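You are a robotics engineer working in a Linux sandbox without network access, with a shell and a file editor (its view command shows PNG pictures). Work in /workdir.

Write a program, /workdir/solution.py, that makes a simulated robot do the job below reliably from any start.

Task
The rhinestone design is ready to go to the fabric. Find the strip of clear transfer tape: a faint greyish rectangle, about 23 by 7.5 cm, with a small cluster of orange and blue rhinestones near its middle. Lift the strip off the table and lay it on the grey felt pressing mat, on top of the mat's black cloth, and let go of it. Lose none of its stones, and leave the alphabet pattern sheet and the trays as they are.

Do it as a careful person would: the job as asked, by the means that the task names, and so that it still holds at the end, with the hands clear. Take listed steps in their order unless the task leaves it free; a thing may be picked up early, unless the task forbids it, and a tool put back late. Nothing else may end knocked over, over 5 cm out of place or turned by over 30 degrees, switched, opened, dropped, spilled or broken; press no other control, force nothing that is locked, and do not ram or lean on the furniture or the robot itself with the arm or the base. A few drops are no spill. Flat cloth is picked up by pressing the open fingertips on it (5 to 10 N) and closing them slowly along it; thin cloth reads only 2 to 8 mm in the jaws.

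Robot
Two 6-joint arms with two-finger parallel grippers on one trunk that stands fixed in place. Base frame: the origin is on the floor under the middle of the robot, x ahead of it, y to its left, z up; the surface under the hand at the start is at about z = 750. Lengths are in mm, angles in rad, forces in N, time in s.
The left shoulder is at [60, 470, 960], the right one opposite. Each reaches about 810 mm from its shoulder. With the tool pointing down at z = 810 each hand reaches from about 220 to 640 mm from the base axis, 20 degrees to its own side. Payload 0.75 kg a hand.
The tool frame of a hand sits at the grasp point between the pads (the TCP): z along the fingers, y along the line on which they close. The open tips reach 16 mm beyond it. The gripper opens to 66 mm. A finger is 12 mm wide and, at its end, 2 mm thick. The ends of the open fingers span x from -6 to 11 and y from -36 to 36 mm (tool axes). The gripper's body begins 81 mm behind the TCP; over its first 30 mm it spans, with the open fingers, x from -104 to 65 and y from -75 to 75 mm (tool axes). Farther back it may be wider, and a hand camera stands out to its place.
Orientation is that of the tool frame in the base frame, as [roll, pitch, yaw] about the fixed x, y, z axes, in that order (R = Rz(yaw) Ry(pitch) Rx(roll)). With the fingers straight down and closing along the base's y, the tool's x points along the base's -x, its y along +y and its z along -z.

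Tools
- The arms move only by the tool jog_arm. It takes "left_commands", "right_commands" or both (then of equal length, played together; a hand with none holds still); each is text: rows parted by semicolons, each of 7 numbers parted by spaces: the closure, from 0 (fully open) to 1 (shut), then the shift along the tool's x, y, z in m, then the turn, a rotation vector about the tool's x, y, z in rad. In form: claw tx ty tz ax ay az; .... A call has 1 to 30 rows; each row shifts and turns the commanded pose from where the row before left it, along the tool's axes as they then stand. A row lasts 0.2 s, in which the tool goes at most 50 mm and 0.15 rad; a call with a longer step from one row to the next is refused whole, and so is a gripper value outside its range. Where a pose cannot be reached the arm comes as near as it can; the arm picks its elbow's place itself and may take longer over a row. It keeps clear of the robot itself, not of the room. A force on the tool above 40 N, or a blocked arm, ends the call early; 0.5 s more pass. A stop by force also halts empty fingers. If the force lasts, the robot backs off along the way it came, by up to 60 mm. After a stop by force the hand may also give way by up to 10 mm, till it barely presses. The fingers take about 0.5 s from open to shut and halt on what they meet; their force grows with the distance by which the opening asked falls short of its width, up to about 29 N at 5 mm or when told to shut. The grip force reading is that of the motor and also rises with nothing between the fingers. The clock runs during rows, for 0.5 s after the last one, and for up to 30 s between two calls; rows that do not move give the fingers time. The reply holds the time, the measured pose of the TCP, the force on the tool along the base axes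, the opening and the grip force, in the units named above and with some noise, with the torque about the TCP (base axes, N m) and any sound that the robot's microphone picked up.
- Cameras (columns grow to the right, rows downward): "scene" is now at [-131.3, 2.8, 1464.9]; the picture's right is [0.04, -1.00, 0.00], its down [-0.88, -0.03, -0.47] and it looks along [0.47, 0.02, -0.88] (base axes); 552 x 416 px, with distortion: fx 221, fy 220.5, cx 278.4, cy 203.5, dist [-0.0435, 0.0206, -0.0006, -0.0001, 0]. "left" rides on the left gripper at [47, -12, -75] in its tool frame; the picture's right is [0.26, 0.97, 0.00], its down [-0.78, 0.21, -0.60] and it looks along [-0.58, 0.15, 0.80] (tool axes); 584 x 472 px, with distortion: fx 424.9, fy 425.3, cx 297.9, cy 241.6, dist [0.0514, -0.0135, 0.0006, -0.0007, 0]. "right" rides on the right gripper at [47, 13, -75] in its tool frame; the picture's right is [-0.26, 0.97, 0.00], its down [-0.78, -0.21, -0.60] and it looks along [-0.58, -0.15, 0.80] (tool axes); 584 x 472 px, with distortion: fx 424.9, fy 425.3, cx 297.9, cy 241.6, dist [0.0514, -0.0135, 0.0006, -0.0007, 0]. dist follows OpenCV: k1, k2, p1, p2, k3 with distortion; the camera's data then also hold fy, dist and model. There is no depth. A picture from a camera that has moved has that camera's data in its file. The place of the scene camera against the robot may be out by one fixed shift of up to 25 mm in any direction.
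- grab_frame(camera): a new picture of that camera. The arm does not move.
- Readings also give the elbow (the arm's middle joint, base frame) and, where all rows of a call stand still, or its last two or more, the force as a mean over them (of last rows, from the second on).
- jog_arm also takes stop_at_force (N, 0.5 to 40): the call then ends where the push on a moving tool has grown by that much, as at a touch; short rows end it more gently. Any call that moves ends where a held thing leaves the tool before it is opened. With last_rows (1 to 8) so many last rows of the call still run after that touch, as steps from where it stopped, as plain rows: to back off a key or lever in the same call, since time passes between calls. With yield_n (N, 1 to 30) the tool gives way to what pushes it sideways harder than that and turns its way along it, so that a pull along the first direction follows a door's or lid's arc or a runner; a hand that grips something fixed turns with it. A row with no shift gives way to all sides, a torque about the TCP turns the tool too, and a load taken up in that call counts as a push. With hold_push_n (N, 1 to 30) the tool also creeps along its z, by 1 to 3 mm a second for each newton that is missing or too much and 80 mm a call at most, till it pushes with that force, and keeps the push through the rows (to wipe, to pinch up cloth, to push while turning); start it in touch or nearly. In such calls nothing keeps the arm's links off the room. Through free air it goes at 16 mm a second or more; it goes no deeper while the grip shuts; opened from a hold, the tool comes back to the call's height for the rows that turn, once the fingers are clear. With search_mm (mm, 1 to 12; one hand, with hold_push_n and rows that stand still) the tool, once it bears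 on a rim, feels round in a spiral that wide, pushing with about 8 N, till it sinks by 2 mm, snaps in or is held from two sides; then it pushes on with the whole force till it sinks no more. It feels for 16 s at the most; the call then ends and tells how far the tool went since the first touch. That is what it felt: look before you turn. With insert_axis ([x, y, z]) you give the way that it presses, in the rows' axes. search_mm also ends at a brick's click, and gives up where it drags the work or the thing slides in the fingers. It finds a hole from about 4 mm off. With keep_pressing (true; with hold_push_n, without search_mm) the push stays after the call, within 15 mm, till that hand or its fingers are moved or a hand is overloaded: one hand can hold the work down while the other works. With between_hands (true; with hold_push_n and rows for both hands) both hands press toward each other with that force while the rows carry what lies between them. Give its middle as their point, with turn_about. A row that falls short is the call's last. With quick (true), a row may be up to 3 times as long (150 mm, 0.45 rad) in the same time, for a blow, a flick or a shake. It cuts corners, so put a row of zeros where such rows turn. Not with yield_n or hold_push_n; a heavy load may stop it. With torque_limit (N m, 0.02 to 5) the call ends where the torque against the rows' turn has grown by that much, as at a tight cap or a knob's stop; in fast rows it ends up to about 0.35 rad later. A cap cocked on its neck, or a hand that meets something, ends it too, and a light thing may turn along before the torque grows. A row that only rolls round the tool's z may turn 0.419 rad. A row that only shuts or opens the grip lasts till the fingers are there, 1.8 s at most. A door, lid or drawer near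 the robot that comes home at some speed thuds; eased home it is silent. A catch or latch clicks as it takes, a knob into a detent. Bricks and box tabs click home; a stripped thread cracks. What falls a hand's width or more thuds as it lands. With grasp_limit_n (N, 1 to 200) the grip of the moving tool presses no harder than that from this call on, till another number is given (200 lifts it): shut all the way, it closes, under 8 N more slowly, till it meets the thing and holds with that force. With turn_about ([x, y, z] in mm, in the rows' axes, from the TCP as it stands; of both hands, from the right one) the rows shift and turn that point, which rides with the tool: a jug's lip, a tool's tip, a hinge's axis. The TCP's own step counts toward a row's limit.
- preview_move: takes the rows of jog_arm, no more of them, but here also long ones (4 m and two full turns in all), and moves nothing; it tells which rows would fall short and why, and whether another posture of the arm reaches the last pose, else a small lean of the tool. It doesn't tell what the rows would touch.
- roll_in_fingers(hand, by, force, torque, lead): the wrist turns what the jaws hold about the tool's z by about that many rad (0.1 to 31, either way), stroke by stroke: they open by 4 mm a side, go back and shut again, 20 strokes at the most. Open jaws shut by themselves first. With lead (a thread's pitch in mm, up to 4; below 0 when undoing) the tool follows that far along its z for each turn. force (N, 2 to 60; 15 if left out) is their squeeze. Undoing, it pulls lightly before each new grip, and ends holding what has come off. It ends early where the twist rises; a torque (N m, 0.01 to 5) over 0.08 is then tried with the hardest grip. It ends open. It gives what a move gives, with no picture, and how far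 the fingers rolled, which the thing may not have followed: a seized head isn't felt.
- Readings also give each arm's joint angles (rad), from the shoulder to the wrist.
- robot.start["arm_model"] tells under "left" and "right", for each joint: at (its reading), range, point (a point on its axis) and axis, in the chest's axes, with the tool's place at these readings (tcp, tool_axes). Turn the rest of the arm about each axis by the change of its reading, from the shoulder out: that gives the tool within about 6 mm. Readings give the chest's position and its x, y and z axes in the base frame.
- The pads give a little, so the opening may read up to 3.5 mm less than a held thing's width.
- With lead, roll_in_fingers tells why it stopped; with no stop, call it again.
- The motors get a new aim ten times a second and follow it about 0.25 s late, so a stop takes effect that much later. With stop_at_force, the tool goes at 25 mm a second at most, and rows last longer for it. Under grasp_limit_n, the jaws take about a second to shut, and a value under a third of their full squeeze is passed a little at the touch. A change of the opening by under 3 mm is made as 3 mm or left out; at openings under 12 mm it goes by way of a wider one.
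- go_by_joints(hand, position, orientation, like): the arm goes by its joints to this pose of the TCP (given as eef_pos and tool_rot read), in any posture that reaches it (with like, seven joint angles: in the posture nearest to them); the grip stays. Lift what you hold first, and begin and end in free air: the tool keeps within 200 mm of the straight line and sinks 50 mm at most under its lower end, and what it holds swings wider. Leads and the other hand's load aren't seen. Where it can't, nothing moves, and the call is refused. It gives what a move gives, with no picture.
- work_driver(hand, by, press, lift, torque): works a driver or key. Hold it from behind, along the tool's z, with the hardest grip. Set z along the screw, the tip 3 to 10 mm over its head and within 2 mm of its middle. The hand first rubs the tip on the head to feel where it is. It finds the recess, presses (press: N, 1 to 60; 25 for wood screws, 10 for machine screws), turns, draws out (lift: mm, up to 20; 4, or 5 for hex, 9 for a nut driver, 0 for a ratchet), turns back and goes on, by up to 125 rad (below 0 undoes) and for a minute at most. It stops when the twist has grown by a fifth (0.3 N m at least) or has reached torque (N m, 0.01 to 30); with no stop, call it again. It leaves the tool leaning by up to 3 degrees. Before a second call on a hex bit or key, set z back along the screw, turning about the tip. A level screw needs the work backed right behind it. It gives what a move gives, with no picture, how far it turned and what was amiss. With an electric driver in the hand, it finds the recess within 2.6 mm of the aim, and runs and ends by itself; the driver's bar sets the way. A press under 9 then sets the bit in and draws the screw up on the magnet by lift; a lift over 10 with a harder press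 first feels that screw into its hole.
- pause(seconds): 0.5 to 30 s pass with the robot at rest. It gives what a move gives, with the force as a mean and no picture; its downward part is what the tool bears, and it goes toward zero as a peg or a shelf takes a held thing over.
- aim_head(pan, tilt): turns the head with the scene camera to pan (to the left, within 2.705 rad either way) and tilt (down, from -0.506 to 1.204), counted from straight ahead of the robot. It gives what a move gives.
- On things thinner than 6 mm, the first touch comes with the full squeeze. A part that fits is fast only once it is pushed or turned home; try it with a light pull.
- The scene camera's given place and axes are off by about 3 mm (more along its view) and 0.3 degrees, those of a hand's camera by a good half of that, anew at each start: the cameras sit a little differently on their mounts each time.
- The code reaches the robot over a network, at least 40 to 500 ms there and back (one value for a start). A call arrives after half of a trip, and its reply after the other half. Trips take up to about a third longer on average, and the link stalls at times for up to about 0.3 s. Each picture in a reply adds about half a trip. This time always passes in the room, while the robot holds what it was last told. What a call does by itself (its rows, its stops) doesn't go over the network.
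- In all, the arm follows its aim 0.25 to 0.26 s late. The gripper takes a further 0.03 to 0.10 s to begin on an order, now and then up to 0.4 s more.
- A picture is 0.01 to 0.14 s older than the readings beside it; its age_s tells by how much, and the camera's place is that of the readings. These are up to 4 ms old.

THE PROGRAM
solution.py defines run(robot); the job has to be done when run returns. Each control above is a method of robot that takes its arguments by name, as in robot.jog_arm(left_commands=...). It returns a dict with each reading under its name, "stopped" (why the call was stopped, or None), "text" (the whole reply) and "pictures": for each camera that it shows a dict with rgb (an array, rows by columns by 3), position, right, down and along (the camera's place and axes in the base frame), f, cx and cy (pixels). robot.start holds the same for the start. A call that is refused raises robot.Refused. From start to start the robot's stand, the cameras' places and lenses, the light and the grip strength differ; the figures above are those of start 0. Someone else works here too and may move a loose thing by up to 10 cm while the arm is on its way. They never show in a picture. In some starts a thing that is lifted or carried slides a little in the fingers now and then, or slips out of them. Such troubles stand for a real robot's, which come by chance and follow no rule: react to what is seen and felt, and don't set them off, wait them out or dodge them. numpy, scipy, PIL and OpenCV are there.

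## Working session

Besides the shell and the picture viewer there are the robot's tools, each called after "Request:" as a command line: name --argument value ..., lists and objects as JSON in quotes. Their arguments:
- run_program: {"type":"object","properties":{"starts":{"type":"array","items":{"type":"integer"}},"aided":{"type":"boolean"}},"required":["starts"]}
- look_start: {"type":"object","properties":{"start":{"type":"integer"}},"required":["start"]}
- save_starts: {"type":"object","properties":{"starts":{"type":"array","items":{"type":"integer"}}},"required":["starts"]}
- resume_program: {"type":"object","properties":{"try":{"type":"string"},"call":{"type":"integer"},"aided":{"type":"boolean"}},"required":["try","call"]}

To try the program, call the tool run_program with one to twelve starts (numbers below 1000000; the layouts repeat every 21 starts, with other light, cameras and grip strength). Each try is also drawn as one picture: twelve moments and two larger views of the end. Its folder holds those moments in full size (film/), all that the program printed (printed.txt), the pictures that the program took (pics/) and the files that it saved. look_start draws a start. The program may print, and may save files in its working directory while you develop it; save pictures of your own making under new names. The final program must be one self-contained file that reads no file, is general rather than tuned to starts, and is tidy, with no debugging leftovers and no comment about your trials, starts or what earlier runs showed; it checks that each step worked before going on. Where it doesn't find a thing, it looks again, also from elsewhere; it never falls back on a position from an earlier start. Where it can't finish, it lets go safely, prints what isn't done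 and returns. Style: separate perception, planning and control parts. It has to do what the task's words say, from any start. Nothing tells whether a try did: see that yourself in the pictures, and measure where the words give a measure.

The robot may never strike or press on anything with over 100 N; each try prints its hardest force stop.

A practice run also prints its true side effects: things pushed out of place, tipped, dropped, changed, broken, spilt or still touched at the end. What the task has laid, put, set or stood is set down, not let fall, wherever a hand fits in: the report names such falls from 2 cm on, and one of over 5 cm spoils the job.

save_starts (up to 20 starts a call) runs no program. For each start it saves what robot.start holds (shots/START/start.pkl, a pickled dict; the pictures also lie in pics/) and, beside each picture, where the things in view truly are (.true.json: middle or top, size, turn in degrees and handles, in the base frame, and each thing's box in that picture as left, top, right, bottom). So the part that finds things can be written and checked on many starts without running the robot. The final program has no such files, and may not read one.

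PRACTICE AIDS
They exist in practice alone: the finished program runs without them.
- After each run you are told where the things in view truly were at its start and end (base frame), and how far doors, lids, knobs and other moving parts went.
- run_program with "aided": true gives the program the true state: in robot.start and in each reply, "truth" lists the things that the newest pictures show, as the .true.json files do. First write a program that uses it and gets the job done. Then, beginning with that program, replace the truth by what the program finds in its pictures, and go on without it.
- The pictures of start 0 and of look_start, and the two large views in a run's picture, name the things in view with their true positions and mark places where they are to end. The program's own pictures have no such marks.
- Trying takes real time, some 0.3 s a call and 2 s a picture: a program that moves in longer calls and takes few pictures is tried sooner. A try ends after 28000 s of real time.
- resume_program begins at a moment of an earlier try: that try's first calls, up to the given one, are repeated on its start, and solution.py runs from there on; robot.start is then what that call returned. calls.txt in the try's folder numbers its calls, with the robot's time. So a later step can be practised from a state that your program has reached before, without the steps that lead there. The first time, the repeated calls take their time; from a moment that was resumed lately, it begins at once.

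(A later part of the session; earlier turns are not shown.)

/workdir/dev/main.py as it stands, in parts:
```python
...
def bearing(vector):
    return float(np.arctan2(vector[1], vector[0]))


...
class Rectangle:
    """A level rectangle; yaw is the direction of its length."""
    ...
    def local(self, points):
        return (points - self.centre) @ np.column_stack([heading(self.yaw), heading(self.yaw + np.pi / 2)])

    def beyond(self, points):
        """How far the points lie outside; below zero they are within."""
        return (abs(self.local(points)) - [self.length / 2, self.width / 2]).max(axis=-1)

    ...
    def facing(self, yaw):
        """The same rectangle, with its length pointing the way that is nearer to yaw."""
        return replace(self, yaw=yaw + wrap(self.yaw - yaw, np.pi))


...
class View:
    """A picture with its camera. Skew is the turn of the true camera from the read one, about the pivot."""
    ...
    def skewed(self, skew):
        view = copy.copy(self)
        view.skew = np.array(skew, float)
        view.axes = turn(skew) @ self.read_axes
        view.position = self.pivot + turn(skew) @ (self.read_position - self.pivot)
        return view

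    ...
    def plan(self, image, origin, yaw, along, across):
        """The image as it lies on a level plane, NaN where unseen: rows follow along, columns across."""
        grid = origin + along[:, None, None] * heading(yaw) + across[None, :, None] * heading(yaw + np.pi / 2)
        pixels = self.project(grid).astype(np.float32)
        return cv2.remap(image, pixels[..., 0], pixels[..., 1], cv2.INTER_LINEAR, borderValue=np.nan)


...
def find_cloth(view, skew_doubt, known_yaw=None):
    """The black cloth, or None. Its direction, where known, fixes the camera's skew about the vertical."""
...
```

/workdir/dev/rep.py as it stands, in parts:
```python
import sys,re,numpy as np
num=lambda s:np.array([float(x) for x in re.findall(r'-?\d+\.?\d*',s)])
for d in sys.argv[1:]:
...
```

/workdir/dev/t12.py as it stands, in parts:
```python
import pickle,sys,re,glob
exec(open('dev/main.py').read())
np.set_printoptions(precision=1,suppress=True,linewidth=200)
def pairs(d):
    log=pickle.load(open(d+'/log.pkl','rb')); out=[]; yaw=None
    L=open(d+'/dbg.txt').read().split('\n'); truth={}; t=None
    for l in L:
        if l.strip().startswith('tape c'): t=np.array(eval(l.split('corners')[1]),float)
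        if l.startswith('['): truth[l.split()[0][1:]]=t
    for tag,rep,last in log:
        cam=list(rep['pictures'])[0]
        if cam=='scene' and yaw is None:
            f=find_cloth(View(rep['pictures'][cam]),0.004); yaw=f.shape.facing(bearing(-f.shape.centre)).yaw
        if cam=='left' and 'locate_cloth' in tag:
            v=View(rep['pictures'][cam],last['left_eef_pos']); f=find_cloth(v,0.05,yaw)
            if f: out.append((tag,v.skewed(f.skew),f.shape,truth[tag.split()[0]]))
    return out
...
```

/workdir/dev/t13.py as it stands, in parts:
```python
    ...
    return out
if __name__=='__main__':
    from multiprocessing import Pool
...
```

Request:
run_program --starts '[400,401,402,403,404,405,406,407,408,409,1023,1017]'

```text
start 400: the program ran to its end; ended at 67 s after 34 calls; force stops 0; side effects: none; picture: runs/025_start400/film.png
truly, at the start (base frame, mm): transfer tape middle [480.0, -73.0, 750.0], its own corners [[582.0, -132.0, 750.0], [427.0, 33.0, 750.0], [378.0, -14.0, 750.0], [532.0, -179.0, 750.0]], 100% lying open; pressing mat top [371.0, 194.0, 762.0], turned -135.0 degrees; black patch middle [370.0, 193.0, 762.0], its own corners [[385.0, 343.0, 762.0], [224.0, 152.0, 762.0], [355.0, 43.0, 762.0], [515.0, 234.0, 762.0]], 100% lying open; pressing mat middle [371.0, 194.0, 756.0], turned -135.0 degrees; tray of orange stones middle [572.0, 446.0, 755.0], turned 135.0 degrees; tray of green stones middle [678.0, 340.0, 755.0], turned 135.0 degrees; pattern sheet middle [636.0, 28.0, 750.0], its own corners [[814.0, -11.0, 750.0], [614.0, 209.0, 750.0], [459.0, 67.0, 750.0], [659.0, -152.0, 750.0]], 100% lying open; tray of purple stones middle [784.0, 234.0, 755.0], turned 135.0 degrees; tray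 of blue stones middle [784.0, 121.0, 755.0], turned 135.0 degrees
truly, at the end (base frame, mm): transfer tape middle [358.0, 202.0, 766.0], its own corners [[292.0, 106.0, 763.0], [458.0, 254.0, 764.0], [426.0, 286.0, 765.0], [250.0, 159.0, 763.0]], 96% lying open; pressing mat top [371.0, 194.0, 762.0], turned -135.0 degrees; tray of orange stones middle [572.0, 446.0, 755.0], turned 135.0 degrees; black patch middle [370.0, 193.0, 762.0], its own corners [[385.0, 343.0, 762.0], [224.0, 152.0, 762.0], [355.0, 43.0, 762.0], [515.0, 234.0, 762.0]], 100% lying open; pressing mat middle [371.0, 194.0, 756.0], turned -135.0 degrees; tray of green stones middle [678.0, 340.0, 755.0], turned 135.0 degrees; roll of transfer tape middle [651.0, -389.0, 784.0], turned 135.0 degrees; tray of purple stones middle [784.0, 234.0, 755.0], turned 135.0 degrees
truly, parts that move: tweezer leg turns from 0 (shut) to 4 (open) degrees: -0 at the start, -0 to -0 on the way, -0 at the end
The strip lies on the black cloth.

start 401: the program ran to its end; ended at 56 s after 35 calls; force stops 0; side effects: none; picture: runs/025_start401/film.png
truly, at the start (base frame, mm): transfer tape middle [445.0, -38.0, 750.0], its own corners [[547.0, -96.0, 750.0], [392.0, 68.0, 750.0], [342.0, 21.0, 750.0], [497.0, -143.0, 750.0]], 100% lying open; pressing mat top [336.0, 230.0, 762.0], turned -135.0 degrees; black patch middle [334.0, 228.0, 762.0], its own corners [[350.0, 379.0, 762.0], [189.0, 187.0, 762.0], [319.0, 78.0, 762.0], [480.0, 270.0, 762.0]], 100% lying open; pressing mat middle [336.0, 230.0, 756.0], turned -135.0 degrees; tray of orange stones middle [537.0, 481.0, 755.0], turned 135.0 degrees; tray of green stones middle [643.0, 375.0, 755.0], turned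 135.0 degrees; pattern sheet middle [601.0, 64.0, 750.0], its own corners [[779.0, 25.0, 750.0], [578.0, 244.0, 750.0], [423.0, 102.0, 750.0], [624.0, -117.0, 750.0]], 100% lying open; tray of purple stones middle [749.0, 269.0, 755.0], turned 135.0 degrees; tray of blue stones middle [749.0, 156.0, 755.0], turned 135.0 degrees; roll of transfer tape middle [615.0, -354.0, 784.0], turned 135.0 degrees
truly, at the end (base frame, mm): transfer tape middle [326.0, 234.0, 766.0], its own corners [[263.0, 135.0, 763.0], [427.0, 288.0, 765.0], [393.0, 323.0, 767.0], [219.0, 187.0, 763.0]], 97% lying open; pressing mat top [336.0, 230.0, 762.0], turned -135.0 degrees; tray of orange stones middle [537.0, 481.0, 755.0], turned 135.0 degrees; black patch middle [334.0, 228.0, 762.0], its own corners [[350.0, 379.0, 762.0], [189.0, 187.0, 762.0], [319.0, 78.0, 762.0], [480.0, 270.0, 762.0]], 100% lying open; pressing mat middle [336.0, 230.0, 756.0], turned -135.0 degrees; tray of green stones middle [643.0, 375.0, 755.0], turned 135.0 degrees; roll of transfer tape middle [615.0, -354.0, 784.0], turned 135.0 degrees; pot lid middle [658.0, -420.0, 772.0], turned 135.0 degrees; red stone pot middle [658.0, -420.0, 761.0], turned 135.0 degrees; tray of purple stones middle [749.0, 269.0, 755.0], turned 135.0 degrees
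truly, parts that move: tweezer leg turns from 0 (shut) to 4 (open) degrees: -0 at the start, -0 to -0 on the way, -0 at the end
The strip lies on the black cloth.

start 402: the program ran to its end; ended at 51 s after 33 calls; force stops 0; side effects: none; picture: runs/025_start402/film.png
truly, at the start (base frame, mm): transfer tape middle [515.0, -38.0, 750.0], its own corners [[617.0, -96.0, 750.0], [463.0, 68.0, 750.0], [413.0, 21.0, 750.0], [568.0, -143.0, 750.0]], 100% lying open; pressing mat top [407.0, 230.0, 762.0], turned -135.0 degrees; black patch middle [405.0, 228.0, 762.0], its own corners [[420.0, 379.0, 762.0], [260.0, 187.0, 762.0], [390.0, 78.0, 762.0], [551.0, 270.0, 762.0]], 100% lying open; pressing mat middle [407.0, 230.0, 756.0], turned -135.0 degrees; tray of orange stones middle [608.0, 481.0, 755.0], turned 135.0 degrees; tray of green stones middle [714.0, 375.0, 755.0], turned 135.0 degrees; pattern sheet middle [672.0, 64.0, 750.0], its own corners [[849.0, 25.0, 750.0], [649.0, 244.0, 750.0], [494.0, 102.0, 750.0], [694.0, -117.0, 750.0]], 100% lying open
truly, at the end (base frame, mm): transfer tape middle [391.0, 230.0, 766.0], its own corners [[332.0, 129.0, 763.0], [491.0, 286.0, 764.0], [453.0, 325.0, 768.0], [285.0, 179.0, 763.0]], 98% lying open; pressing mat top [407.0, 230.0, 762.0], turned -135.0 degrees; tray of orange stones middle [608.0, 481.0, 755.0], turned 135.0 degrees; black patch middle [405.0, 228.0, 762.0], its own corners [[421.0, 379.0, 762.0], [260.0, 187.0, 762.0], [390.0, 78.0, 762.0], [551.0, 270.0, 762.0]], 100% lying open; pressing mat middle [407.0, 230.0, 756.0], turned -135.0 degrees; tray of green stones middle [714.0, 375.0, 755.0], turned 135.0 degrees; roll of transfer tape middle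 [686.0, -354.0, 784.0], turned 135.0 degrees; tray of purple stones middle [820.0, 269.0, 755.0], turned 135.0 degrees
truly, parts that move: tweezer leg turns from 0 (shut) to 4 (open) degrees: -0 at the start, -0 to -0 on the way, -0 at the end
The strip lies on the black cloth.

start 403: the program ran to its end; ended at 57 s after 34 calls; force stops 0; side effects: none; picture: runs/025_start403/film.png
truly, at the start (base frame, mm): transfer tape middle [480.0, -73.0, 750.0], its own corners [[582.0, -132.0, 750.0], [427.0, 33.0, 750.0], [378.0, -14.0, 750.0], [532.0, -179.0, 750.0]], 100% lying open; pressing mat top [371.0, 194.0, 762.0], turned -135.0 degrees; black patch middle [370.0, 193.0, 762.0], its own corners [[385.0, 343.0, 762.0], [224.0, 152.0, 762.0], [355.0, 43.0, 762.0], [515.0, 234.0, 762.0]], 100% lying open; pressing mat middle [371.0, 194.0, 756.0], turned -135.0 degrees; pattern sheet middle [636.0, 28.0, 750.0], its own corners [[814.0, -11.0, 750.0], [614.0, 209.0, 750.0], [459.0, 67.0, 750.0], [659.0, -152.0, 750.0]], 100% lying open; tray of orange stones middle [572.0, 446.0, 755.0], turned 135.0 degrees; tray of green stones middle [678.0, 340.0, 755.0], turned 135.0 degrees
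truly, at the end (base frame, mm): transfer tape middle [347.0, 209.0, 766.0], its own corners [[275.0, 117.0, 763.0], [453.0, 253.0, 763.0], [419.0, 292.0, 765.0], [236.0, 174.0, 763.0]], 97% lying open; pressing mat top [371.0, 194.0, 762.0], turned -135.0 degrees; tray of orange stones middle [572.0, 446.0, 755.0], turned 135.0 degrees; black patch middle [370.0, 193.0, 762.0], its own corners [[385.0, 344.0, 762.0], [224.0, 152.0, 762.0], [355.0, 43.0, 762.0], [515.0, 234.0, 762.0]], 100% lying open; pressing mat middle [371.0, 194.0, 756.0], turned -135.0 degrees; tray of green stones middle [678.0, 340.0, 755.0], turned 135.0 degrees; roll of transfer tape middle [651.0, -389.0, 784.0], turned 135.0 degrees; tray of purple stones middle [784.0, 234.0, 755.0], turned 135.0 degrees
truly, parts that move: tweezer leg turns from 0 (shut) to 4 (open) degrees: -0 at the start, -0 to -0 on the way, -0 at the end
The strip lies on the black cloth.

start 404: the program ran to its end; ended at 63 s after 35 calls; force stops 0; side effects: none; picture: runs/025_start404/film.png
truly, at the start (base frame, mm): transfer tape middle [445.0, -38.0, 750.0], its own corners [[547.0, -96.0, 750.0], [392.0, 68.0, 750.0], [342.0, 21.0, 750.0], [497.0, -143.0, 750.0]], 100% lying open; pressing mat top [336.0, 230.0, 762.0], turned -135.0 degrees; black patch middle [334.0, 228.0, 762.0], its own corners [[350.0, 379.0, 762.0], [189.0, 187.0, 762.0], [319.0, 78.0, 762.0], [480.0, 270.0, 762.0]], 100% lying open; pressing mat middle [336.0, 230.0, 756.0], turned -135.0 degrees; tray of orange stones middle [537.0, 481.0, 755.0], turned 135.0 degrees; tray of green stones middle [643.0, 375.0, 755.0], turned 135.0 degrees; pattern sheet middle [601.0, 64.0, 750.0], its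 own corners [[779.0, 25.0, 750.0], [578.0, 244.0, 750.0], [423.0, 102.0, 750.0], [624.0, -117.0, 750.0]], 100% lying open
truly, at the end (base frame, mm): transfer tape middle [320.0, 241.0, 767.0], its own corners [[252.0, 146.0, 763.0], [420.0, 292.0, 764.0], [396.0, 324.0, 767.0], [210.0, 200.0, 763.0]], 95% lying open; pressing mat top [336.0, 230.0, 762.0], turned -135.0 degrees; tray of orange stones middle [537.0, 481.0, 755.0], turned 135.0 degrees; black patch middle [334.0, 228.0, 762.0], its own corners [[350.0, 379.0, 762.0], [189.0, 187.0, 762.0], [319.0, 78.0, 762.0], [480.0, 270.0, 762.0]], 100% lying open; pressing mat middle [336.0, 230.0, 756.0], turned -135.0 degrees; tray of green stones middle [643.0, 375.0, 755.0], turned 135.0 degrees; roll of transfer tape middle [615.0, -354.0, 784.0], turned 135.0 degrees; pot lid middle [658.0, -420.0, 772.0], turned 135.0 degrees; red stone pot middle [658.0, -420.0, 761.0], turned 135.0 degrees; tray of purple stones middle [749.0, 269.0, 755.0], turned 135.0 degrees
truly, parts that move: tweezer leg turns from 0 (shut) to 4 (open) degrees: -0 at the start, -0 to -0 on the way, -0 at the end
The strip lies on the black cloth.

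start 405: the program ran to its end; ended at 61 s after 34 calls; force stops 0; side effects: none; picture: runs/025_start405/film.png
truly, at the start (base frame, mm): transfer tape middle [515.0, -38.0, 750.0], its own corners [[617.0, -96.0, 750.0], [463.0, 68.0, 750.0], [413.0, 21.0, 750.0], [568.0, -143.0, 750.0]], 100% lying open; pressing mat top [407.0, 230.0, 762.0], turned -135.0 degrees; black patch middle [405.0, 228.0, 762.0], its own corners [[420.0, 379.0, 762.0], [260.0, 187.0, 762.0], [390.0, 78.0, 762.0], [551.0, 270.0, 762.0]], 100% lying open; pressing mat middle [407.0, 230.0, 756.0], turned -135.0 degrees; pattern sheet middle [672.0, 64.0, 750.0], its own corners [[849.0, 25.0, 750.0], [649.0, 244.0, 750.0], [494.0, 102.0, 750.0], [694.0, -117.0, 750.0]], 100% lying open
truly, at the end (base frame, mm): transfer tape middle [402.0, 229.0, 766.0], its own corners [[353.0, 123.0, 763.0], [495.0, 296.0, 768.0], [458.0, 330.0, 763.0], [302.0, 168.0, 763.0]], 97% lying open; pressing mat top [407.0, 230.0, 762.0], turned -135.0 degrees; tray of orange stones middle [608.0, 481.0, 755.0], turned 135.0 degrees; black patch middle [405.0, 228.0, 762.0], its own corners [[420.0, 379.0, 762.0], [260.0, 187.0, 762.0], [390.0, 78.0, 762.0], [551.0, 270.0, 762.0]], 100% lying open; pressing mat middle [407.0, 230.0, 756.0], turned -135.0 degrees; tray of green stones middle [714.0, 375.0, 755.0], turned 135.0 degrees; roll of transfer tape middle [686.0, -354.0, 784.0], turned 135.0 degrees; tray of purple stones middle [820.0, 269.0, 755.0], turned 135.0 degrees
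truly, parts that move: tweezer leg turns from 0 (shut) to 4 (open) degrees: -0 at the start, -0 to -0 on the way, -0 at the end
The strip lies on the black cloth.

start 406: the program ran to its end; ended at 59 s after 34 calls; force stops 0; side effects: none; picture: runs/025_start406/film.png
truly, at the start (base frame, mm): transfer tape middle [480.0, -73.0, 750.0], its own corners [[582.0, -132.0, 750.0], [427.0, 33.0, 750.0], [378.0, -14.0, 750.0], [532.0, -179.0, 750.0]], 100% lying open; pressing mat top [371.0, 194.0, 762.0], turned -135.0 degrees; black patch middle [370.0, 193.0, 762.0], its own corners [[385.0, 343.0, 762.0], [224.0, 152.0, 762.0], [355.0, 43.0, 762.0], [515.0, 234.0, 762.0]], 100% lying open; pressing mat middle [371.0, 194.0, 756.0], turned -135.0 degrees; tray of orange stones middle [572.0, 446.0, 755.0], turned 135.0 degrees; tray of green stones middle [678.0, 340.0, 755.0], turned 135.0 degrees; pattern sheet middle [636.0, 28.0, 750.0], its own corners [[814.0, -11.0, 750.0], [614.0, 209.0, 750.0], [459.0, 67.0, 750.0], [659.0, -152.0, 750.0]], 100% lying open; tray of purple stones middle [784.0, 234.0, 755.0], turned 135.0 degrees; roll of transfer tape middle [651.0, -389.0, 784.0], turned 135.0 degrees; pink sorting tray middle [738.0, -317.0, 755.0], turned -130.0 degrees; tray of blue stones middle [784.0, 121.0, 755.0], turned 135.0 degrees; tweezer leg middle [813.0, -110.0, 754.0], turned to -0.0 degrees (shut 0.0, open 4.0); tweezers middle [822.0, -108.0, 754.0], turned 135.0 degrees
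truly, at the end (base frame, mm): transfer tape middle [359.0, 197.0, 767.0], its own corners [[309.0, 92.0, 763.0], [450.0, 258.0, 765.0], [417.0, 296.0, 767.0], [259.0, 138.0, 763.0]], 95% lying open; pressing mat top [371.0, 194.0, 762.0], turned -135.0 degrees; tray of orange stones middle [572.0, 446.0, 755.0], turned 135.0 degrees; black patch middle [370.0, 193.0, 762.0], its own corners [[385.0, 343.0, 762.0], [224.0, 152.0, 762.0], [355.0, 43.0, 762.0], [515.0, 234.0, 762.0]], 100% lying open; pressing mat middle [371.0, 194.0, 756.0], turned -135.0 degrees; tray of green stones middle [678.0, 340.0, 755.0], turned 135.0 degrees; roll of transfer tape middle [651.0, -389.0, 784.0], turned 135.0 degrees; tray of purple stones middle [784.0, 234.0, 755.0], turned 135.0 degrees
truly, parts that move: tweezer leg turns from 0 (shut) to 4 (open) degrees: -0 at the start, -0 to -0 on the way, -0 at the end
The strip lies on the black cloth.

start 407: the program ran to its end; ended at 59 s after 33 calls; force stops 0; side effects: none; picture: runs/025_start407/film.png
truly, at the start (base frame, mm): transfer tape middle [445.0, -38.0, 750.0], its own corners [[547.0, -96.0, 750.0], [392.0, 68.0, 750.0], [342.0, 21.0, 750.0], [497.0, -143.0, 750.0]], 100% lying open; pressing mat top [336.0, 230.0, 762.0], turned -135.0 degrees; black patch middle [334.0, 228.0, 762.0], its own corners [[350.0, 379.0, 762.0], [189.0, 187.0, 762.0], [319.0, 78.0, 762.0], [480.0, 270.0, 762.0]], 100% lying open; pressing mat middle [336.0, 230.0, 756.0], turned -135.0 degrees; tray of orange stones middle [537.0, 481.0, 755.0], turned 135.0 degrees; tray of green stones middle [643.0, 375.0, 755.0], turned 135.0 degrees; pattern sheet middle [601.0, 64.0, 750.0], its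 own corners [[779.0, 25.0, 750.0], [578.0, 244.0, 750.0], [423.0, 102.0, 750.0], [624.0, -117.0, 750.0]], 100% lying open; tray of purple stones middle [749.0, 269.0, 755.0], turned 135.0 degrees
truly, at the end (base frame, mm): transfer tape middle [332.0, 230.0, 767.0], its own corners [[285.0, 123.0, 763.0], [423.0, 292.0, 763.0], [382.0, 330.0, 765.0], [233.0, 168.0, 763.0]], 96% lying open; pressing mat top [336.0, 230.0, 762.0], turned -135.0 degrees; tray of orange stones middle [537.0, 481.0, 755.0], turned 135.0 degrees; black patch middle [334.0, 228.0, 762.0], its own corners [[350.0, 379.0, 762.0], [189.0, 187.0, 762.0], [319.0, 78.0, 762.0], [480.0, 270.0, 762.0]], 100% lying open; pressing mat middle [336.0, 230.0, 756.0], turned -135.0 degrees; tray of green stones middle [643.0, 375.0, 755.0], turned 135.0 degrees; roll of transfer tape middle [615.0, -354.0, 784.0], turned 135.0 degrees; pot lid middle [658.0, -420.0, 772.0], turned 135.0 degrees; red stone pot middle [658.0, -420.0, 761.0], turned 135.0 degrees; tray of purple stones middle [749.0, 269.0, 755.0], turned 135.0 degrees
truly, parts that move: tweezer leg turns from 0 (shut) to 4 (open) degrees: -0 at the start, -0 to -0 on the way, -0 at the end
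The strip lies on the black cloth.

start 408: the program ran to its end; ended at 57 s after 34 calls; force stops 0; side effects: none; picture: runs/025_start408/film.png
truly, at the start (base frame, mm): transfer tape middle [515.0, -38.0, 750.0], its own corners [[617.0, -96.0, 750.0], [463.0, 68.0, 750.0], [413.0, 21.0, 750.0], [568.0, -143.0, 750.0]], 100% lying open; pressing mat top [407.0, 230.0, 762.0], turned -135.0 degrees; black patch middle [405.0, 228.0, 762.0], its own corners [[420.0, 379.0, 762.0], [260.0, 187.0, 762.0], [390.0, 78.0, 762.0], [551.0, 270.0, 762.0]], 100% lying open; pressing mat middle [407.0, 230.0, 756.0], turned -135.0 degrees; pattern sheet middle [672.0, 64.0, 750.0], its own corners [[849.0, 25.0, 750.0], [649.0, 244.0, 750.0], [494.0, 102.0, 750.0], [694.0, -117.0, 750.0]], 100% lying open; tray of orange stones middle [608.0, 481.0, 755.0], turned 135.0 degrees; roll of transfer tape middle [686.0, -354.0, 784.0], turned 135.0 degrees; tray of green stones middle [714.0, 375.0, 755.0], turned 135.0 degrees
truly, at the end (base frame, mm): transfer tape middle [388.0, 240.0, 767.0], its own corners [[317.0, 148.0, 763.0], [490.0, 289.0, 763.0], [467.0, 320.0, 765.0], [278.0, 203.0, 763.0]], 95% lying open; pressing mat top [407.0, 230.0, 762.0], turned -135.0 degrees; tray of orange stones middle [608.0, 481.0, 755.0], turned 135.0 degrees; black patch middle [405.0, 228.0, 762.0], its own corners [[420.0, 379.0, 762.0], [260.0, 187.0, 762.0], [390.0, 78.0, 762.0], [551.0, 270.0, 762.0]], 100% lying open; pressing mat middle [407.0, 230.0, 756.0], turned -135.0 degrees; tray of green stones middle [714.0, 375.0, 755.0], turned 135.0 degrees; roll of transfer tape middle [686.0, -354.0, 784.0], turned 135.0 degrees; tray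 of purple stones middle [820.0, 269.0, 755.0], turned 135.0 degrees
truly, parts that move: tweezer leg turns from 0 (shut) to 4 (open) degrees: -0 at the start, -0 to -0 on the way, -0 at the end
The strip lies on the black cloth.

start 409: the program ran to its end; ended at 56 s after 34 calls; force stops 0; side effects: none; picture: runs/025_start409/film.png
truly, at the start (base frame, mm): transfer tape middle [480.0, -73.0, 750.0], its own corners [[582.0, -132.0, 750.0], [427.0, 33.0, 750.0], [378.0, -14.0, 750.0], [532.0, -179.0, 750.0]], 100% lying open; pressing mat top [371.0, 194.0, 762.0], turned -135.0 degrees; black patch middle [370.0, 193.0, 762.0], its own corners [[385.0, 343.0, 762.0], [224.0, 152.0, 762.0], [355.0, 43.0, 762.0], [515.0, 234.0, 762.0]], 100% lying open; pressing mat middle [371.0, 194.0, 756.0], turned -135.0 degrees; tray of orange stones middle [572.0, 446.0, 755.0], turned 135.0 degrees; tray of green stones middle [678.0, 340.0, 755.0], turned 135.0 degrees; pattern sheet middle [636.0, 28.0, 750.0], its own corners [[814.0, -11.0, 750.0], [614.0, 209.0, 750.0], [459.0, 67.0, 750.0], [659.0, -152.0, 750.0]], 100% lying open; tray of purple stones middle [784.0, 234.0, 755.0], turned 135.0 degrees; tray of blue stones middle [784.0, 121.0, 755.0], turned 135.0 degrees
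truly, at the end (base frame, mm): transfer tape middle [360.0, 202.0, 767.0], its own corners [[293.0, 107.0, 763.0], [460.0, 256.0, 763.0], [429.0, 289.0, 764.0], [251.0, 160.0, 763.0]], 95% lying open; pressing mat top [371.0, 194.0, 762.0], turned -135.0 degrees; tray of orange stones middle [572.0, 446.0, 755.0], turned 135.0 degrees; black patch middle [370.0, 193.0, 762.0], its own corners [[385.0, 343.0, 762.0], [224.0, 152.0, 762.0], [355.0, 43.0, 762.0], [515.0, 234.0, 762.0]], 100% lying open; pressing mat middle [371.0, 194.0, 756.0], turned -135.0 degrees; tray of green stones middle [678.0, 340.0, 755.0], turned 135.0 degrees; roll of transfer tape middle [651.0, -389.0, 784.0], turned 135.0 degrees; tray of purple stones middle [784.0, 234.0, 755.0], turned 135.0 degrees
truly, parts that move: tweezer leg turns from 0 (shut) to 4 (open) degrees: -0 at the start, -0 to -0 on the way, -0 at the end
The strip lies on the black cloth.

start 1023: the program ran to its end; ended at 57 s after 34 calls; force stops 0; side effects: none; picture: runs/025_start1023/film.png
truly, at the start (base frame, mm): transfer tape middle [515.0, -38.0, 750.0], its own corners [[617.0, -96.0, 750.0], [463.0, 68.0, 750.0], [413.0, 21.0, 750.0], [568.0, -143.0, 750.0]], 100% lying open; pressing mat top [407.0, 230.0, 762.0], turned -135.0 degrees; black patch middle [405.0, 228.0, 762.0], its own corners [[420.0, 379.0, 762.0], [260.0, 187.0, 762.0], [390.0, 78.0, 762.0], [551.0, 270.0, 762.0]], 100% lying open; pressing mat middle [407.0, 230.0, 756.0], turned -135.0 degrees; pattern sheet middle [672.0, 64.0, 750.0], its own corners [[849.0, 25.0, 750.0], [649.0, 244.0, 750.0], [494.0, 102.0, 750.0], [694.0, -117.0, 750.0]], 100% lying open; roll of transfer tape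 middle [686.0, -354.0, 784.0], turned 135.0 degrees; tray of orange stones middle [608.0, 481.0, 755.0], turned 135.0 degrees; pink sorting tray middle [773.0, -282.0, 755.0], turned -130.0 degrees
truly, at the end (base frame, mm): transfer tape middle [403.0, 224.0, 766.0], its own corners [[355.0, 117.0, 763.0], [492.0, 286.0, 764.0], [459.0, 323.0, 765.0], [303.0, 162.0, 763.0]], 96% lying open; pressing mat top [407.0, 230.0, 762.0], turned -135.0 degrees; tray of orange stones middle [608.0, 481.0, 755.0], turned 135.0 degrees; black patch middle [405.0, 228.0, 762.0], its own corners [[420.0, 379.0, 762.0], [260.0, 187.0, 762.0], [390.0, 78.0, 762.0], [551.0, 270.0, 762.0]], 100% lying open; pressing mat middle [407.0, 230.0, 756.0], turned -135.0 degrees; tray of green stones middle [714.0, 375.0, 755.0], turned 135.0 degrees; roll of transfer tape middle [686.0, -354.0, 784.0], turned 135.0 degrees; tray of purple stones middle [820.0, 269.0, 755.0], turned 135.0 degrees
truly, parts that move: tweezer leg turns from 0 (shut) to 4 (open) degrees: -0 at the start, -0 to -0 on the way, -0 at the end
The strip lies on the black cloth.

start 1017: the program ran to its end; ended at 69 s after 48 calls; force stops 0; side effects: none; picture: runs/025_start1017/film.png
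truly, at the start (base frame, mm): transfer tape middle [515.0, -38.0, 750.0], its own corners [[617.0, -96.0, 750.0], [463.0, 68.0, 750.0], [413.0, 21.0, 750.0], [568.0, -143.0, 750.0]], 100% lying open; pressing mat top [407.0, 230.0, 762.0], turned -135.0 degrees; black patch middle [405.0, 228.0, 762.0], its own corners [[420.0, 379.0, 762.0], [260.0, 187.0, 762.0], [390.0, 78.0, 762.0], [551.0, 270.0, 762.0]], 100% lying open; pressing mat middle [407.0, 230.0, 756.0], turned -135.0 degrees; tray of orange stones middle [608.0, 481.0, 755.0], turned 135.0 degrees; tray of green stones middle [714.0, 375.0, 755.0], turned 135.0 degrees; pattern sheet middle [672.0, 64.0, 750.0], its own corners [[849.0, 25.0, 750.0], [649.0, 244.0, 750.0], [494.0, 102.0, 750.0], [694.0, -117.0, 750.0]], 100% lying open
truly, at the end (base frame, mm): transfer tape middle [404.0, 223.0, 767.0], its own corners [[360.0, 114.0, 763.0], [493.0, 294.0, 764.0], [452.0, 327.0, 769.0], [307.0, 156.0, 763.0]], 97% lying open; pressing mat top [407.0, 230.0, 762.0], turned -135.0 degrees; tray of orange stones middle [608.0, 481.0, 755.0], turned 135.0 degrees; black patch middle [405.0, 228.0, 762.0], its own corners [[420.0, 379.0, 762.0], [260.0, 187.0, 762.0], [390.0, 78.0, 762.0], [551.0, 270.0, 762.0]], 100% lying open; pressing mat middle [407.0, 230.0, 756.0], turned -135.0 degrees; tray of green stones middle [714.0, 375.0, 755.0], turned 135.0 degrees; roll of transfer tape middle [686.0, -354.0, 784.0], turned 135.0 degrees; tray of purple stones middle [820.0, 269.0, 755.0], turned 135.0 degrees
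truly, parts that move: tweezer leg turns from 0 (shut) to 4 (open) degrees: -0 at the start, -0 to -0 on the way, -0 at the end
The strip lies on the black cloth.
```

```bash
cd /workdir && cat > dev/ends.py <<'E'
import sys,glob,json,os
exec(open('dev/main.py').read())
ims=[]
for d in sys.argv[1:]:
    f=sorted(glob.glob(d+'/pics/*_left.png'))[-1]; j=json.load(open(f[:-4]+'.json')); j['rgb']=cv2.imread(f)[...,::-1]
    v=View(j); fit=find_cloth(v,0.05); v=v.skewed(fit.skew); c=fit.shape.facing(bearing(-fit.shape.centre))
    a,b=np.arange(-145,145,0.8),np.arange(-100,100,0.8)
    p=np.dstack([v.plan(np.ascontiguousarray(v.rgb[...,k].astype(np.float32)),c.centre,c.yaw,a,b) for k in (2,1,0)])
    m=np.nanmedian(p[60:-60,40:-40]); im=np.ascontiguousarray(np.clip(np.nan_to_num(cv2.GaussianBlur(p,(0,0),0.8))/m*260-150,0,255).astype(np.uint8))
    cv2.putText(im,d.split('start')[-1],(5,16),0,0.55,(0,0,255),2); ims.append(im)
cols=6
while len(ims)%cols: ims.append(np.zeros_like(ims[0]))
cv2.imwrite('v.png',np.vstack([np.hstack(ims[i:i+cols]) for i in range(0,len(ims),cols)]))
E
python dev/ends.py runs/025_*; cat runs/025_start403/printed.txt | head; ls runs/025_start403
python - <<'E'
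exec(open('/workdir/dev/main.py').read())
C={0:(405,228),1:(370,193),2:(334,228)}
R={400:(1,[[292,106],[458,254],[426,286],[250,159]]),401:(2,[[263,135],[427,288],[393,323],[219,187]]),402:(0,[[332,129],[491,286],[453,325],[285,179]]),403:(1,[[275,117],[453,253],[419,292],[236,174]]),404:(2,[[252,146],[420,292],[396,324],[210,200]]),405:(0,[[353,123],[495,296],[458,330],[302,168]]),406:(1,[[309,92],[450,258],[417,296],[259,138]]),407:(2,[[285,123],[423,292],[382,330],[233,168]]),408:(0,[[317,148],[490,289],[467,320],[278,203]]),409:(1,[[293,107],[460,256],[429,289],[251,160]]),1023:(0,[[355,117],[492,286],[459,323],[303,162]]),1017:(0,[[360,114],[493,294],[452,327],[307,156]])}
for n,(k,c) in R.items():
    cl=Rectangle(np.array([*C[k],0.]),np.radians(50),250,170); p=np.c_[np.array(c,float),np.zeros(4)]
    l=cl.local(p); print(n,'beyond',cl.beyond(p).round(),'centre',l.mean(0).round(),'yaw',round(np.degrees(bearing(l[1]+l[2]-l[0]-l[3]))))
E
```

```text
The strip lies on the black cloth.
calls.txt
film
film.png
pics
printed.txt
solution.py
400 beyond [ -8. -22. -18. -15.] centre [-2. 16.] yaw -11
401 beyond [ -8. -19. -14. -20.] centre [-1. 10.] yaw -9
402 beyond [ -2. -25. -20. -10.] centre [-8. 12.] yaw -7
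403 beyond [ -6. -26. -18.   5.] centre [-3. 29.] yaw -15
404 beyond [ -9. -21. -12.  -8.] centre [ 0. 19.] yaw -13
405 beyond [-11. -15. -13. -13.] centre [-1.  3.] yaw -2
406 beyond [ -8. -24. -16. -12.] centre [-5. 11.] yaw -3
407 beyond [-13. -19. -16. -14.] centre [-2.  3.] yaw -1
408 beyond [ -7. -24. -15.  -4.] centre [-2. 21.] yaw -15
409 beyond [-10. -19. -14. -15.] centre [ 0. 15.] yaw -11
1023 beyond [ -8. -25. -18.  -9.] centre [-6. -2.] yaw -2
1017 beyond [ -9. -18. -19.  -7.] centre [-5. -2.] yaw 2
```

View /workdir/v.png

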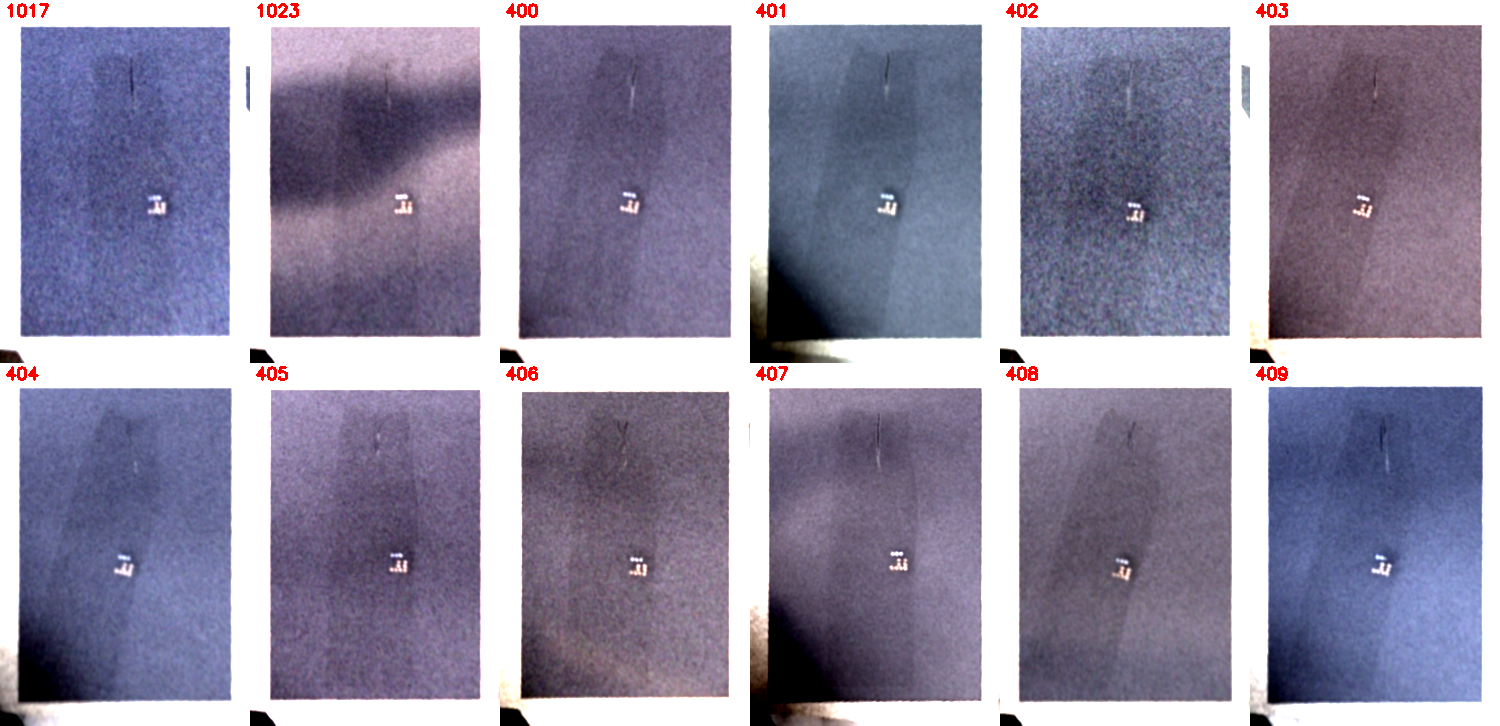

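View /workdir/runs/025_start403/film.png

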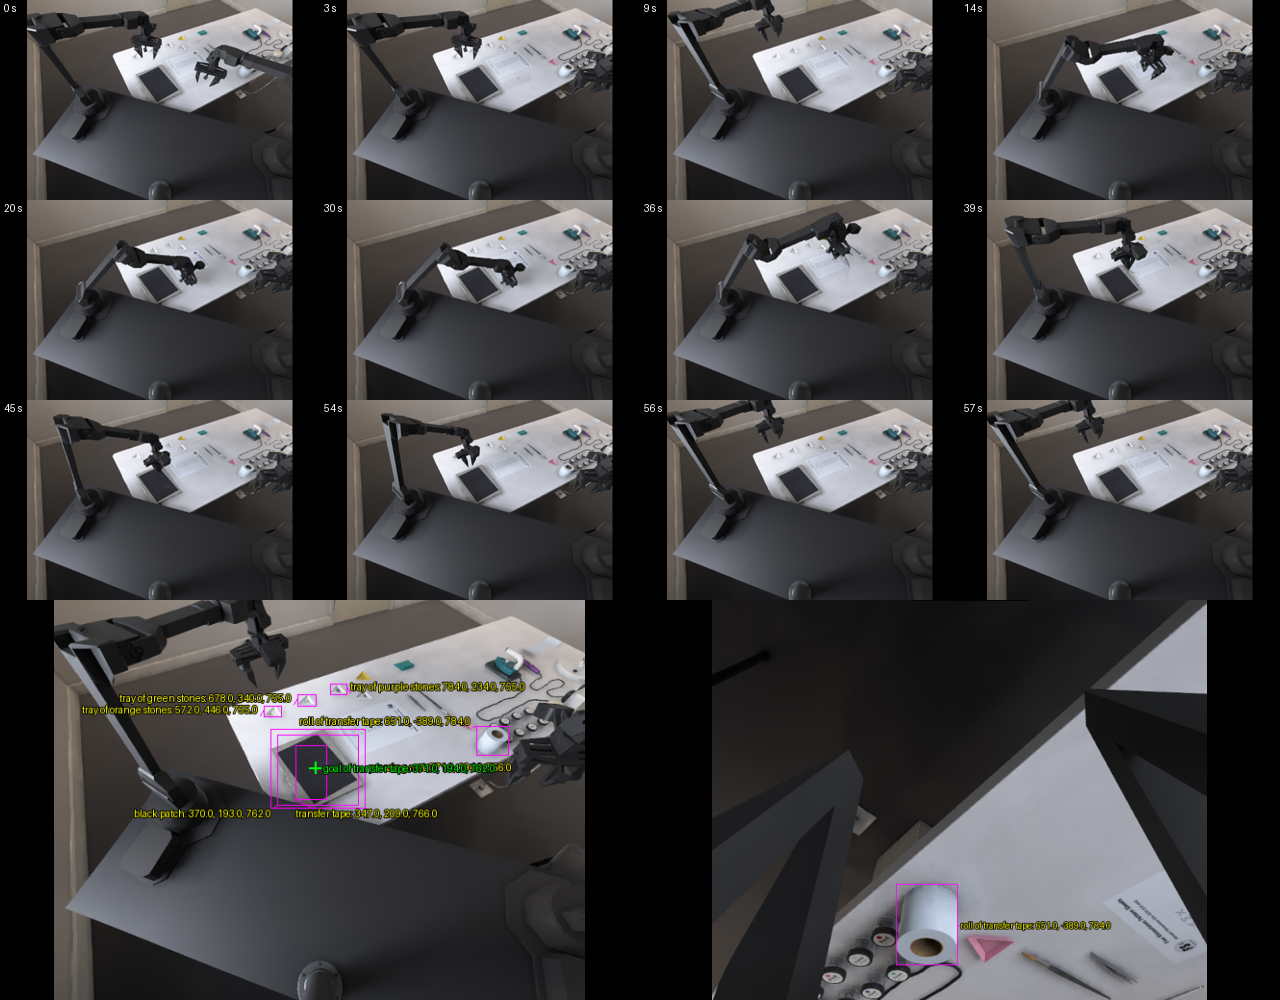

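```bash
cd /workdir && cat > dev/t14.py <<'E'
import sys,re
exec(open('dev/main.py').read())
num=lambda s:np.array([float(x) for x in re.findall(r'-?\d+\.?\d*',s)])
def parse(d):
    ev=[]
    for l in open(d+'/dbg.txt'):
        if l.startswith('[') and ' p=' in l:
            ev.append(dict(tag=l[1:l.index(']')],p=num(l.split('p=')[1].split(']')[0]),rot=num(l.split('rot=')[1].split(']')[0]),c=None))
        elif l.strip().startswith('tape c') and ev: ev[-1]['c']=np.array(eval(l.split('corners')[1]),float)
    return [e for e in ev if e['c'] is not None]
CL={515:(405,228),480:(370,193),445:(334,228)}
if __name__=='__main__':
  for d in sys.argv[1:]:
    ev=parse(d)
    if 'INJECT' in open(d+'/dbg.txt').read() or sum('pinch' in e['tag'] for e in ev) not in (1,2): continue
    c0=ev[0]['c']; cl=Rectangle(np.array([*CL[round(c0.mean(0)[0]/5)*5],0.]),np.radians(-130),250,170)
    t0=Rectangle(c0.mean(0),bearing(c0[0]+c0[3]-c0[1]-c0[2]),227,69)
    pin=[e for e in ev if 'pinch' in e['tag']][-1]; 
    far=lambda c:(c[0]+c[3])/2; near=lambda c:(c[1]+c[2])/2
    fy=lambda c:np.degrees(bearing(c[0]-c[3])-np.pi/2)
    s=f"{d[5:]:14s} pinch: hand {t0.local(pin['p'])[1]:+3.0f} near {t0.local(near(pin['c']))[1]:+3.0f} far {t0.local(far(pin['c']))[1]:+3.0f} |"
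    top=[e for e in ev if 'transfer' in e['tag']][-1]
    s+=f" top: far-hand {(t0.local(far(top['c']))-t0.local(top['p'])).round()} |"
    for e in [e for e in ev if 'carry' in e['tag']][-1:]+[e for e in ev if 'drape' in e['tag']]:
        s+=f" {cl.local(e['p'])[1]:+3.0f}/{cl.local(far(e['c']))[1]:+3.0f}"
    c=ev[-1]['c']; s+=f" | end near {cl.local(near(c)).round()} far {cl.local(far(c)).round()}"
    print(s)
E
python dev/t14.py runs/018_* runs/019_* runs/023_start200[012]
```

```text
018_start101   pinch: hand  -2 near  +2 far +18 | top: far-hand [ 94. -28.] |  +3/-26  -3/-28  -1/-30  -0/-30  -2/-26  -3/-32  -0/-31  -0/-27 | end near [-109.    6.] far [112. -28.]
018_start103   pinch: hand -11 near  -2 far  -5 | top: far-hand [99. -9.] |  -0/ -1  -3/-16  -0/-19  -2/-21  -2/-22  -3/-24  -6/-25  -1/-23 | end near [-104.   -1.] far [110. -24.]
018_start107   pinch: hand  -7 near  +1 far  -5 | top: far-hand [ 97. -14.] |  +2/ -6  -1/ +2  -1/ +0  +0/ -1  -0/ -6  -5/-15  +1/-20  -0/-21 | end near [-108.    2.] far [112. -22.]
018_start111   pinch: hand  -1 near  +3 far -22 | top: far-hand [ 90. -14.] |  +6/-11  +3/ -8  +4/ -2  +1/ -5  +1/-12  -1/-28  +3/-28  +3/-27 | end near [-108.    4.] far [110. -27.]
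018_start204   pinch: hand  -0 near  +3 far -34 | top: far-hand [ 93. -35.] |  +5/-10  -2/-21  +0/-14  +1/-14  -1/-25  -4/-31  +0/-32  -0/-37 | end near [-107.    5.] far [114. -37.]
018_start206   pinch: hand  -3 near  +4 far -14 | top: far-hand [97. -5.] |  +2/+13  -3/ -1  -0/ +1  -0/ -3  -0/-12  -3/-21  -0/-27  +2/-27 | end near [-104.    7.] far [113. -26.]
018_start312   pinch: hand  +8 near  -0 far -19 | top: far-hand [ 96. -38.] |  +1/-23  -4/-24  -1/-17  -1/-20  -1/-37  -2/-37  -5/-41  +1/-43 | end near [-102.    3.] far [116. -40.]
018_start313   pinch: hand  -6 near  +2 far -11 | top: far-hand [95.  4.] |  +8/ -4  +2/-13  +4/-13  +3/-16  +4/-25  +3/-27  +1/-29  +2/-31 | end near [-106.    1.] far [112. -31.]
018_start314   pinch: hand  -2 near  +1 far -16 | top: far-hand [ 96. -27.] |  +7/-22  -2/-30  +2/-32  +2/-41  -0/-34  -2/-38  -2/-36  +1/-30 | end near [-103.    5.] far [116. -30.]
018_start315   pinch: hand  -4 near  +0 far  +2 | top: far-hand [95. -8.] |  +3/ +5  -4/ -6  -0/ -0  -1/ -2  -2/ -2  -5/ -7  -0/ -8  -1/ -7 | end near [-107.   -1.] far [115.  -6.]
018_start316   pinch: hand  +1 near  +2 far -29 | top: far-hand [ 94. -27.] |  +4/ -5  -4/-14  +3/ -5  +1/-12  -2/-20  -5/-30  +0/-23  +1/-21 | end near [-105.    5.] far [118. -21.]
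019_start16    pinch: hand  -0 near  -0 far -28 | top: far-hand [ 86. -42.] |  +3/-10  +0/-12  +0/-10  +0/ -9  +1/-16  -2/-19  -3/-22  +1/-25 | end near [-108.    4.] far [111. -24.]
019_start317   pinch: hand  +2 near  +9 far -33 | top: far-hand [ 68. -46.] |  +6/-33  +0/-31  +4/-28  +3/-30  +2/-41  +3/-41  -0/-41  +3/-33 | end near [-116.    4.] far [106. -33.]
019_start318   pinch: hand  +7 near  +2 far -14 | top: far-hand [ 94. -39.] |  +3/-24  -1/-20  +1/-17  +1/-18  +1/-36  -3/-38  +2/-39  +3/-39 | end near [-100.    6.] far [118. -38.]
019_start319   pinch: hand  +3 near  +1 far -35 | top: far-hand [ 96. -30.] |  +2/-13  -5/-20  -2/-15  -3/-18  -1/-36  -4/-44  -6/-45  -1/-45 | end near [-100.   -3.] far [122. -28.]
019_start320   pinch: hand  -5 near  +1 far -21 | top: far-hand [ 94. -32.] |  +0/-18  -6/-25  -3/-25  -3/-25  -3/-26  -8/-30  -4/-29  -3/-29 | end near [-102.    2.] far [112. -29.]
019_start36    pinch: hand  +2 near  +2 far +11 | top: far-hand [102.  -9.] |  +5/+13  -2/+13  +2/+15  +1/ +9  -1/ +9  -1/ +5  +2/ +1  +2/ -1 | end near [-106.    3.] far [118.  -2.]
023_start2000  pinch: hand  -3 near  +0 far -16 | top: far-hand [ 98. -27.] |  +3/-10  -5/-31  -1/-42  -0/-39  -2/-24  -5/-26  -6/-25  -1/-25 | end near [-109.    0.] far [112. -25.]
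023_start2001  pinch: hand  -2 near  +2 far +17 | top: far-hand [103. -19.] |  +6/-22  -0/-19  +4/-12  +2/-16  +0/-29  -2/-35  +4/-27  +3/-28 | end near [-105.    5.] far [117. -27.]
023_start2002  pinch: hand  +2 near  +2 far -28 | top: far-hand [ 98. -34.] |  +1/-24  -5/-27  -2/-21  -2/-23  -3/-31  -5/-32  -5/-33  -2/-34 | end near [-101.    0.] far [113. -34.]
```

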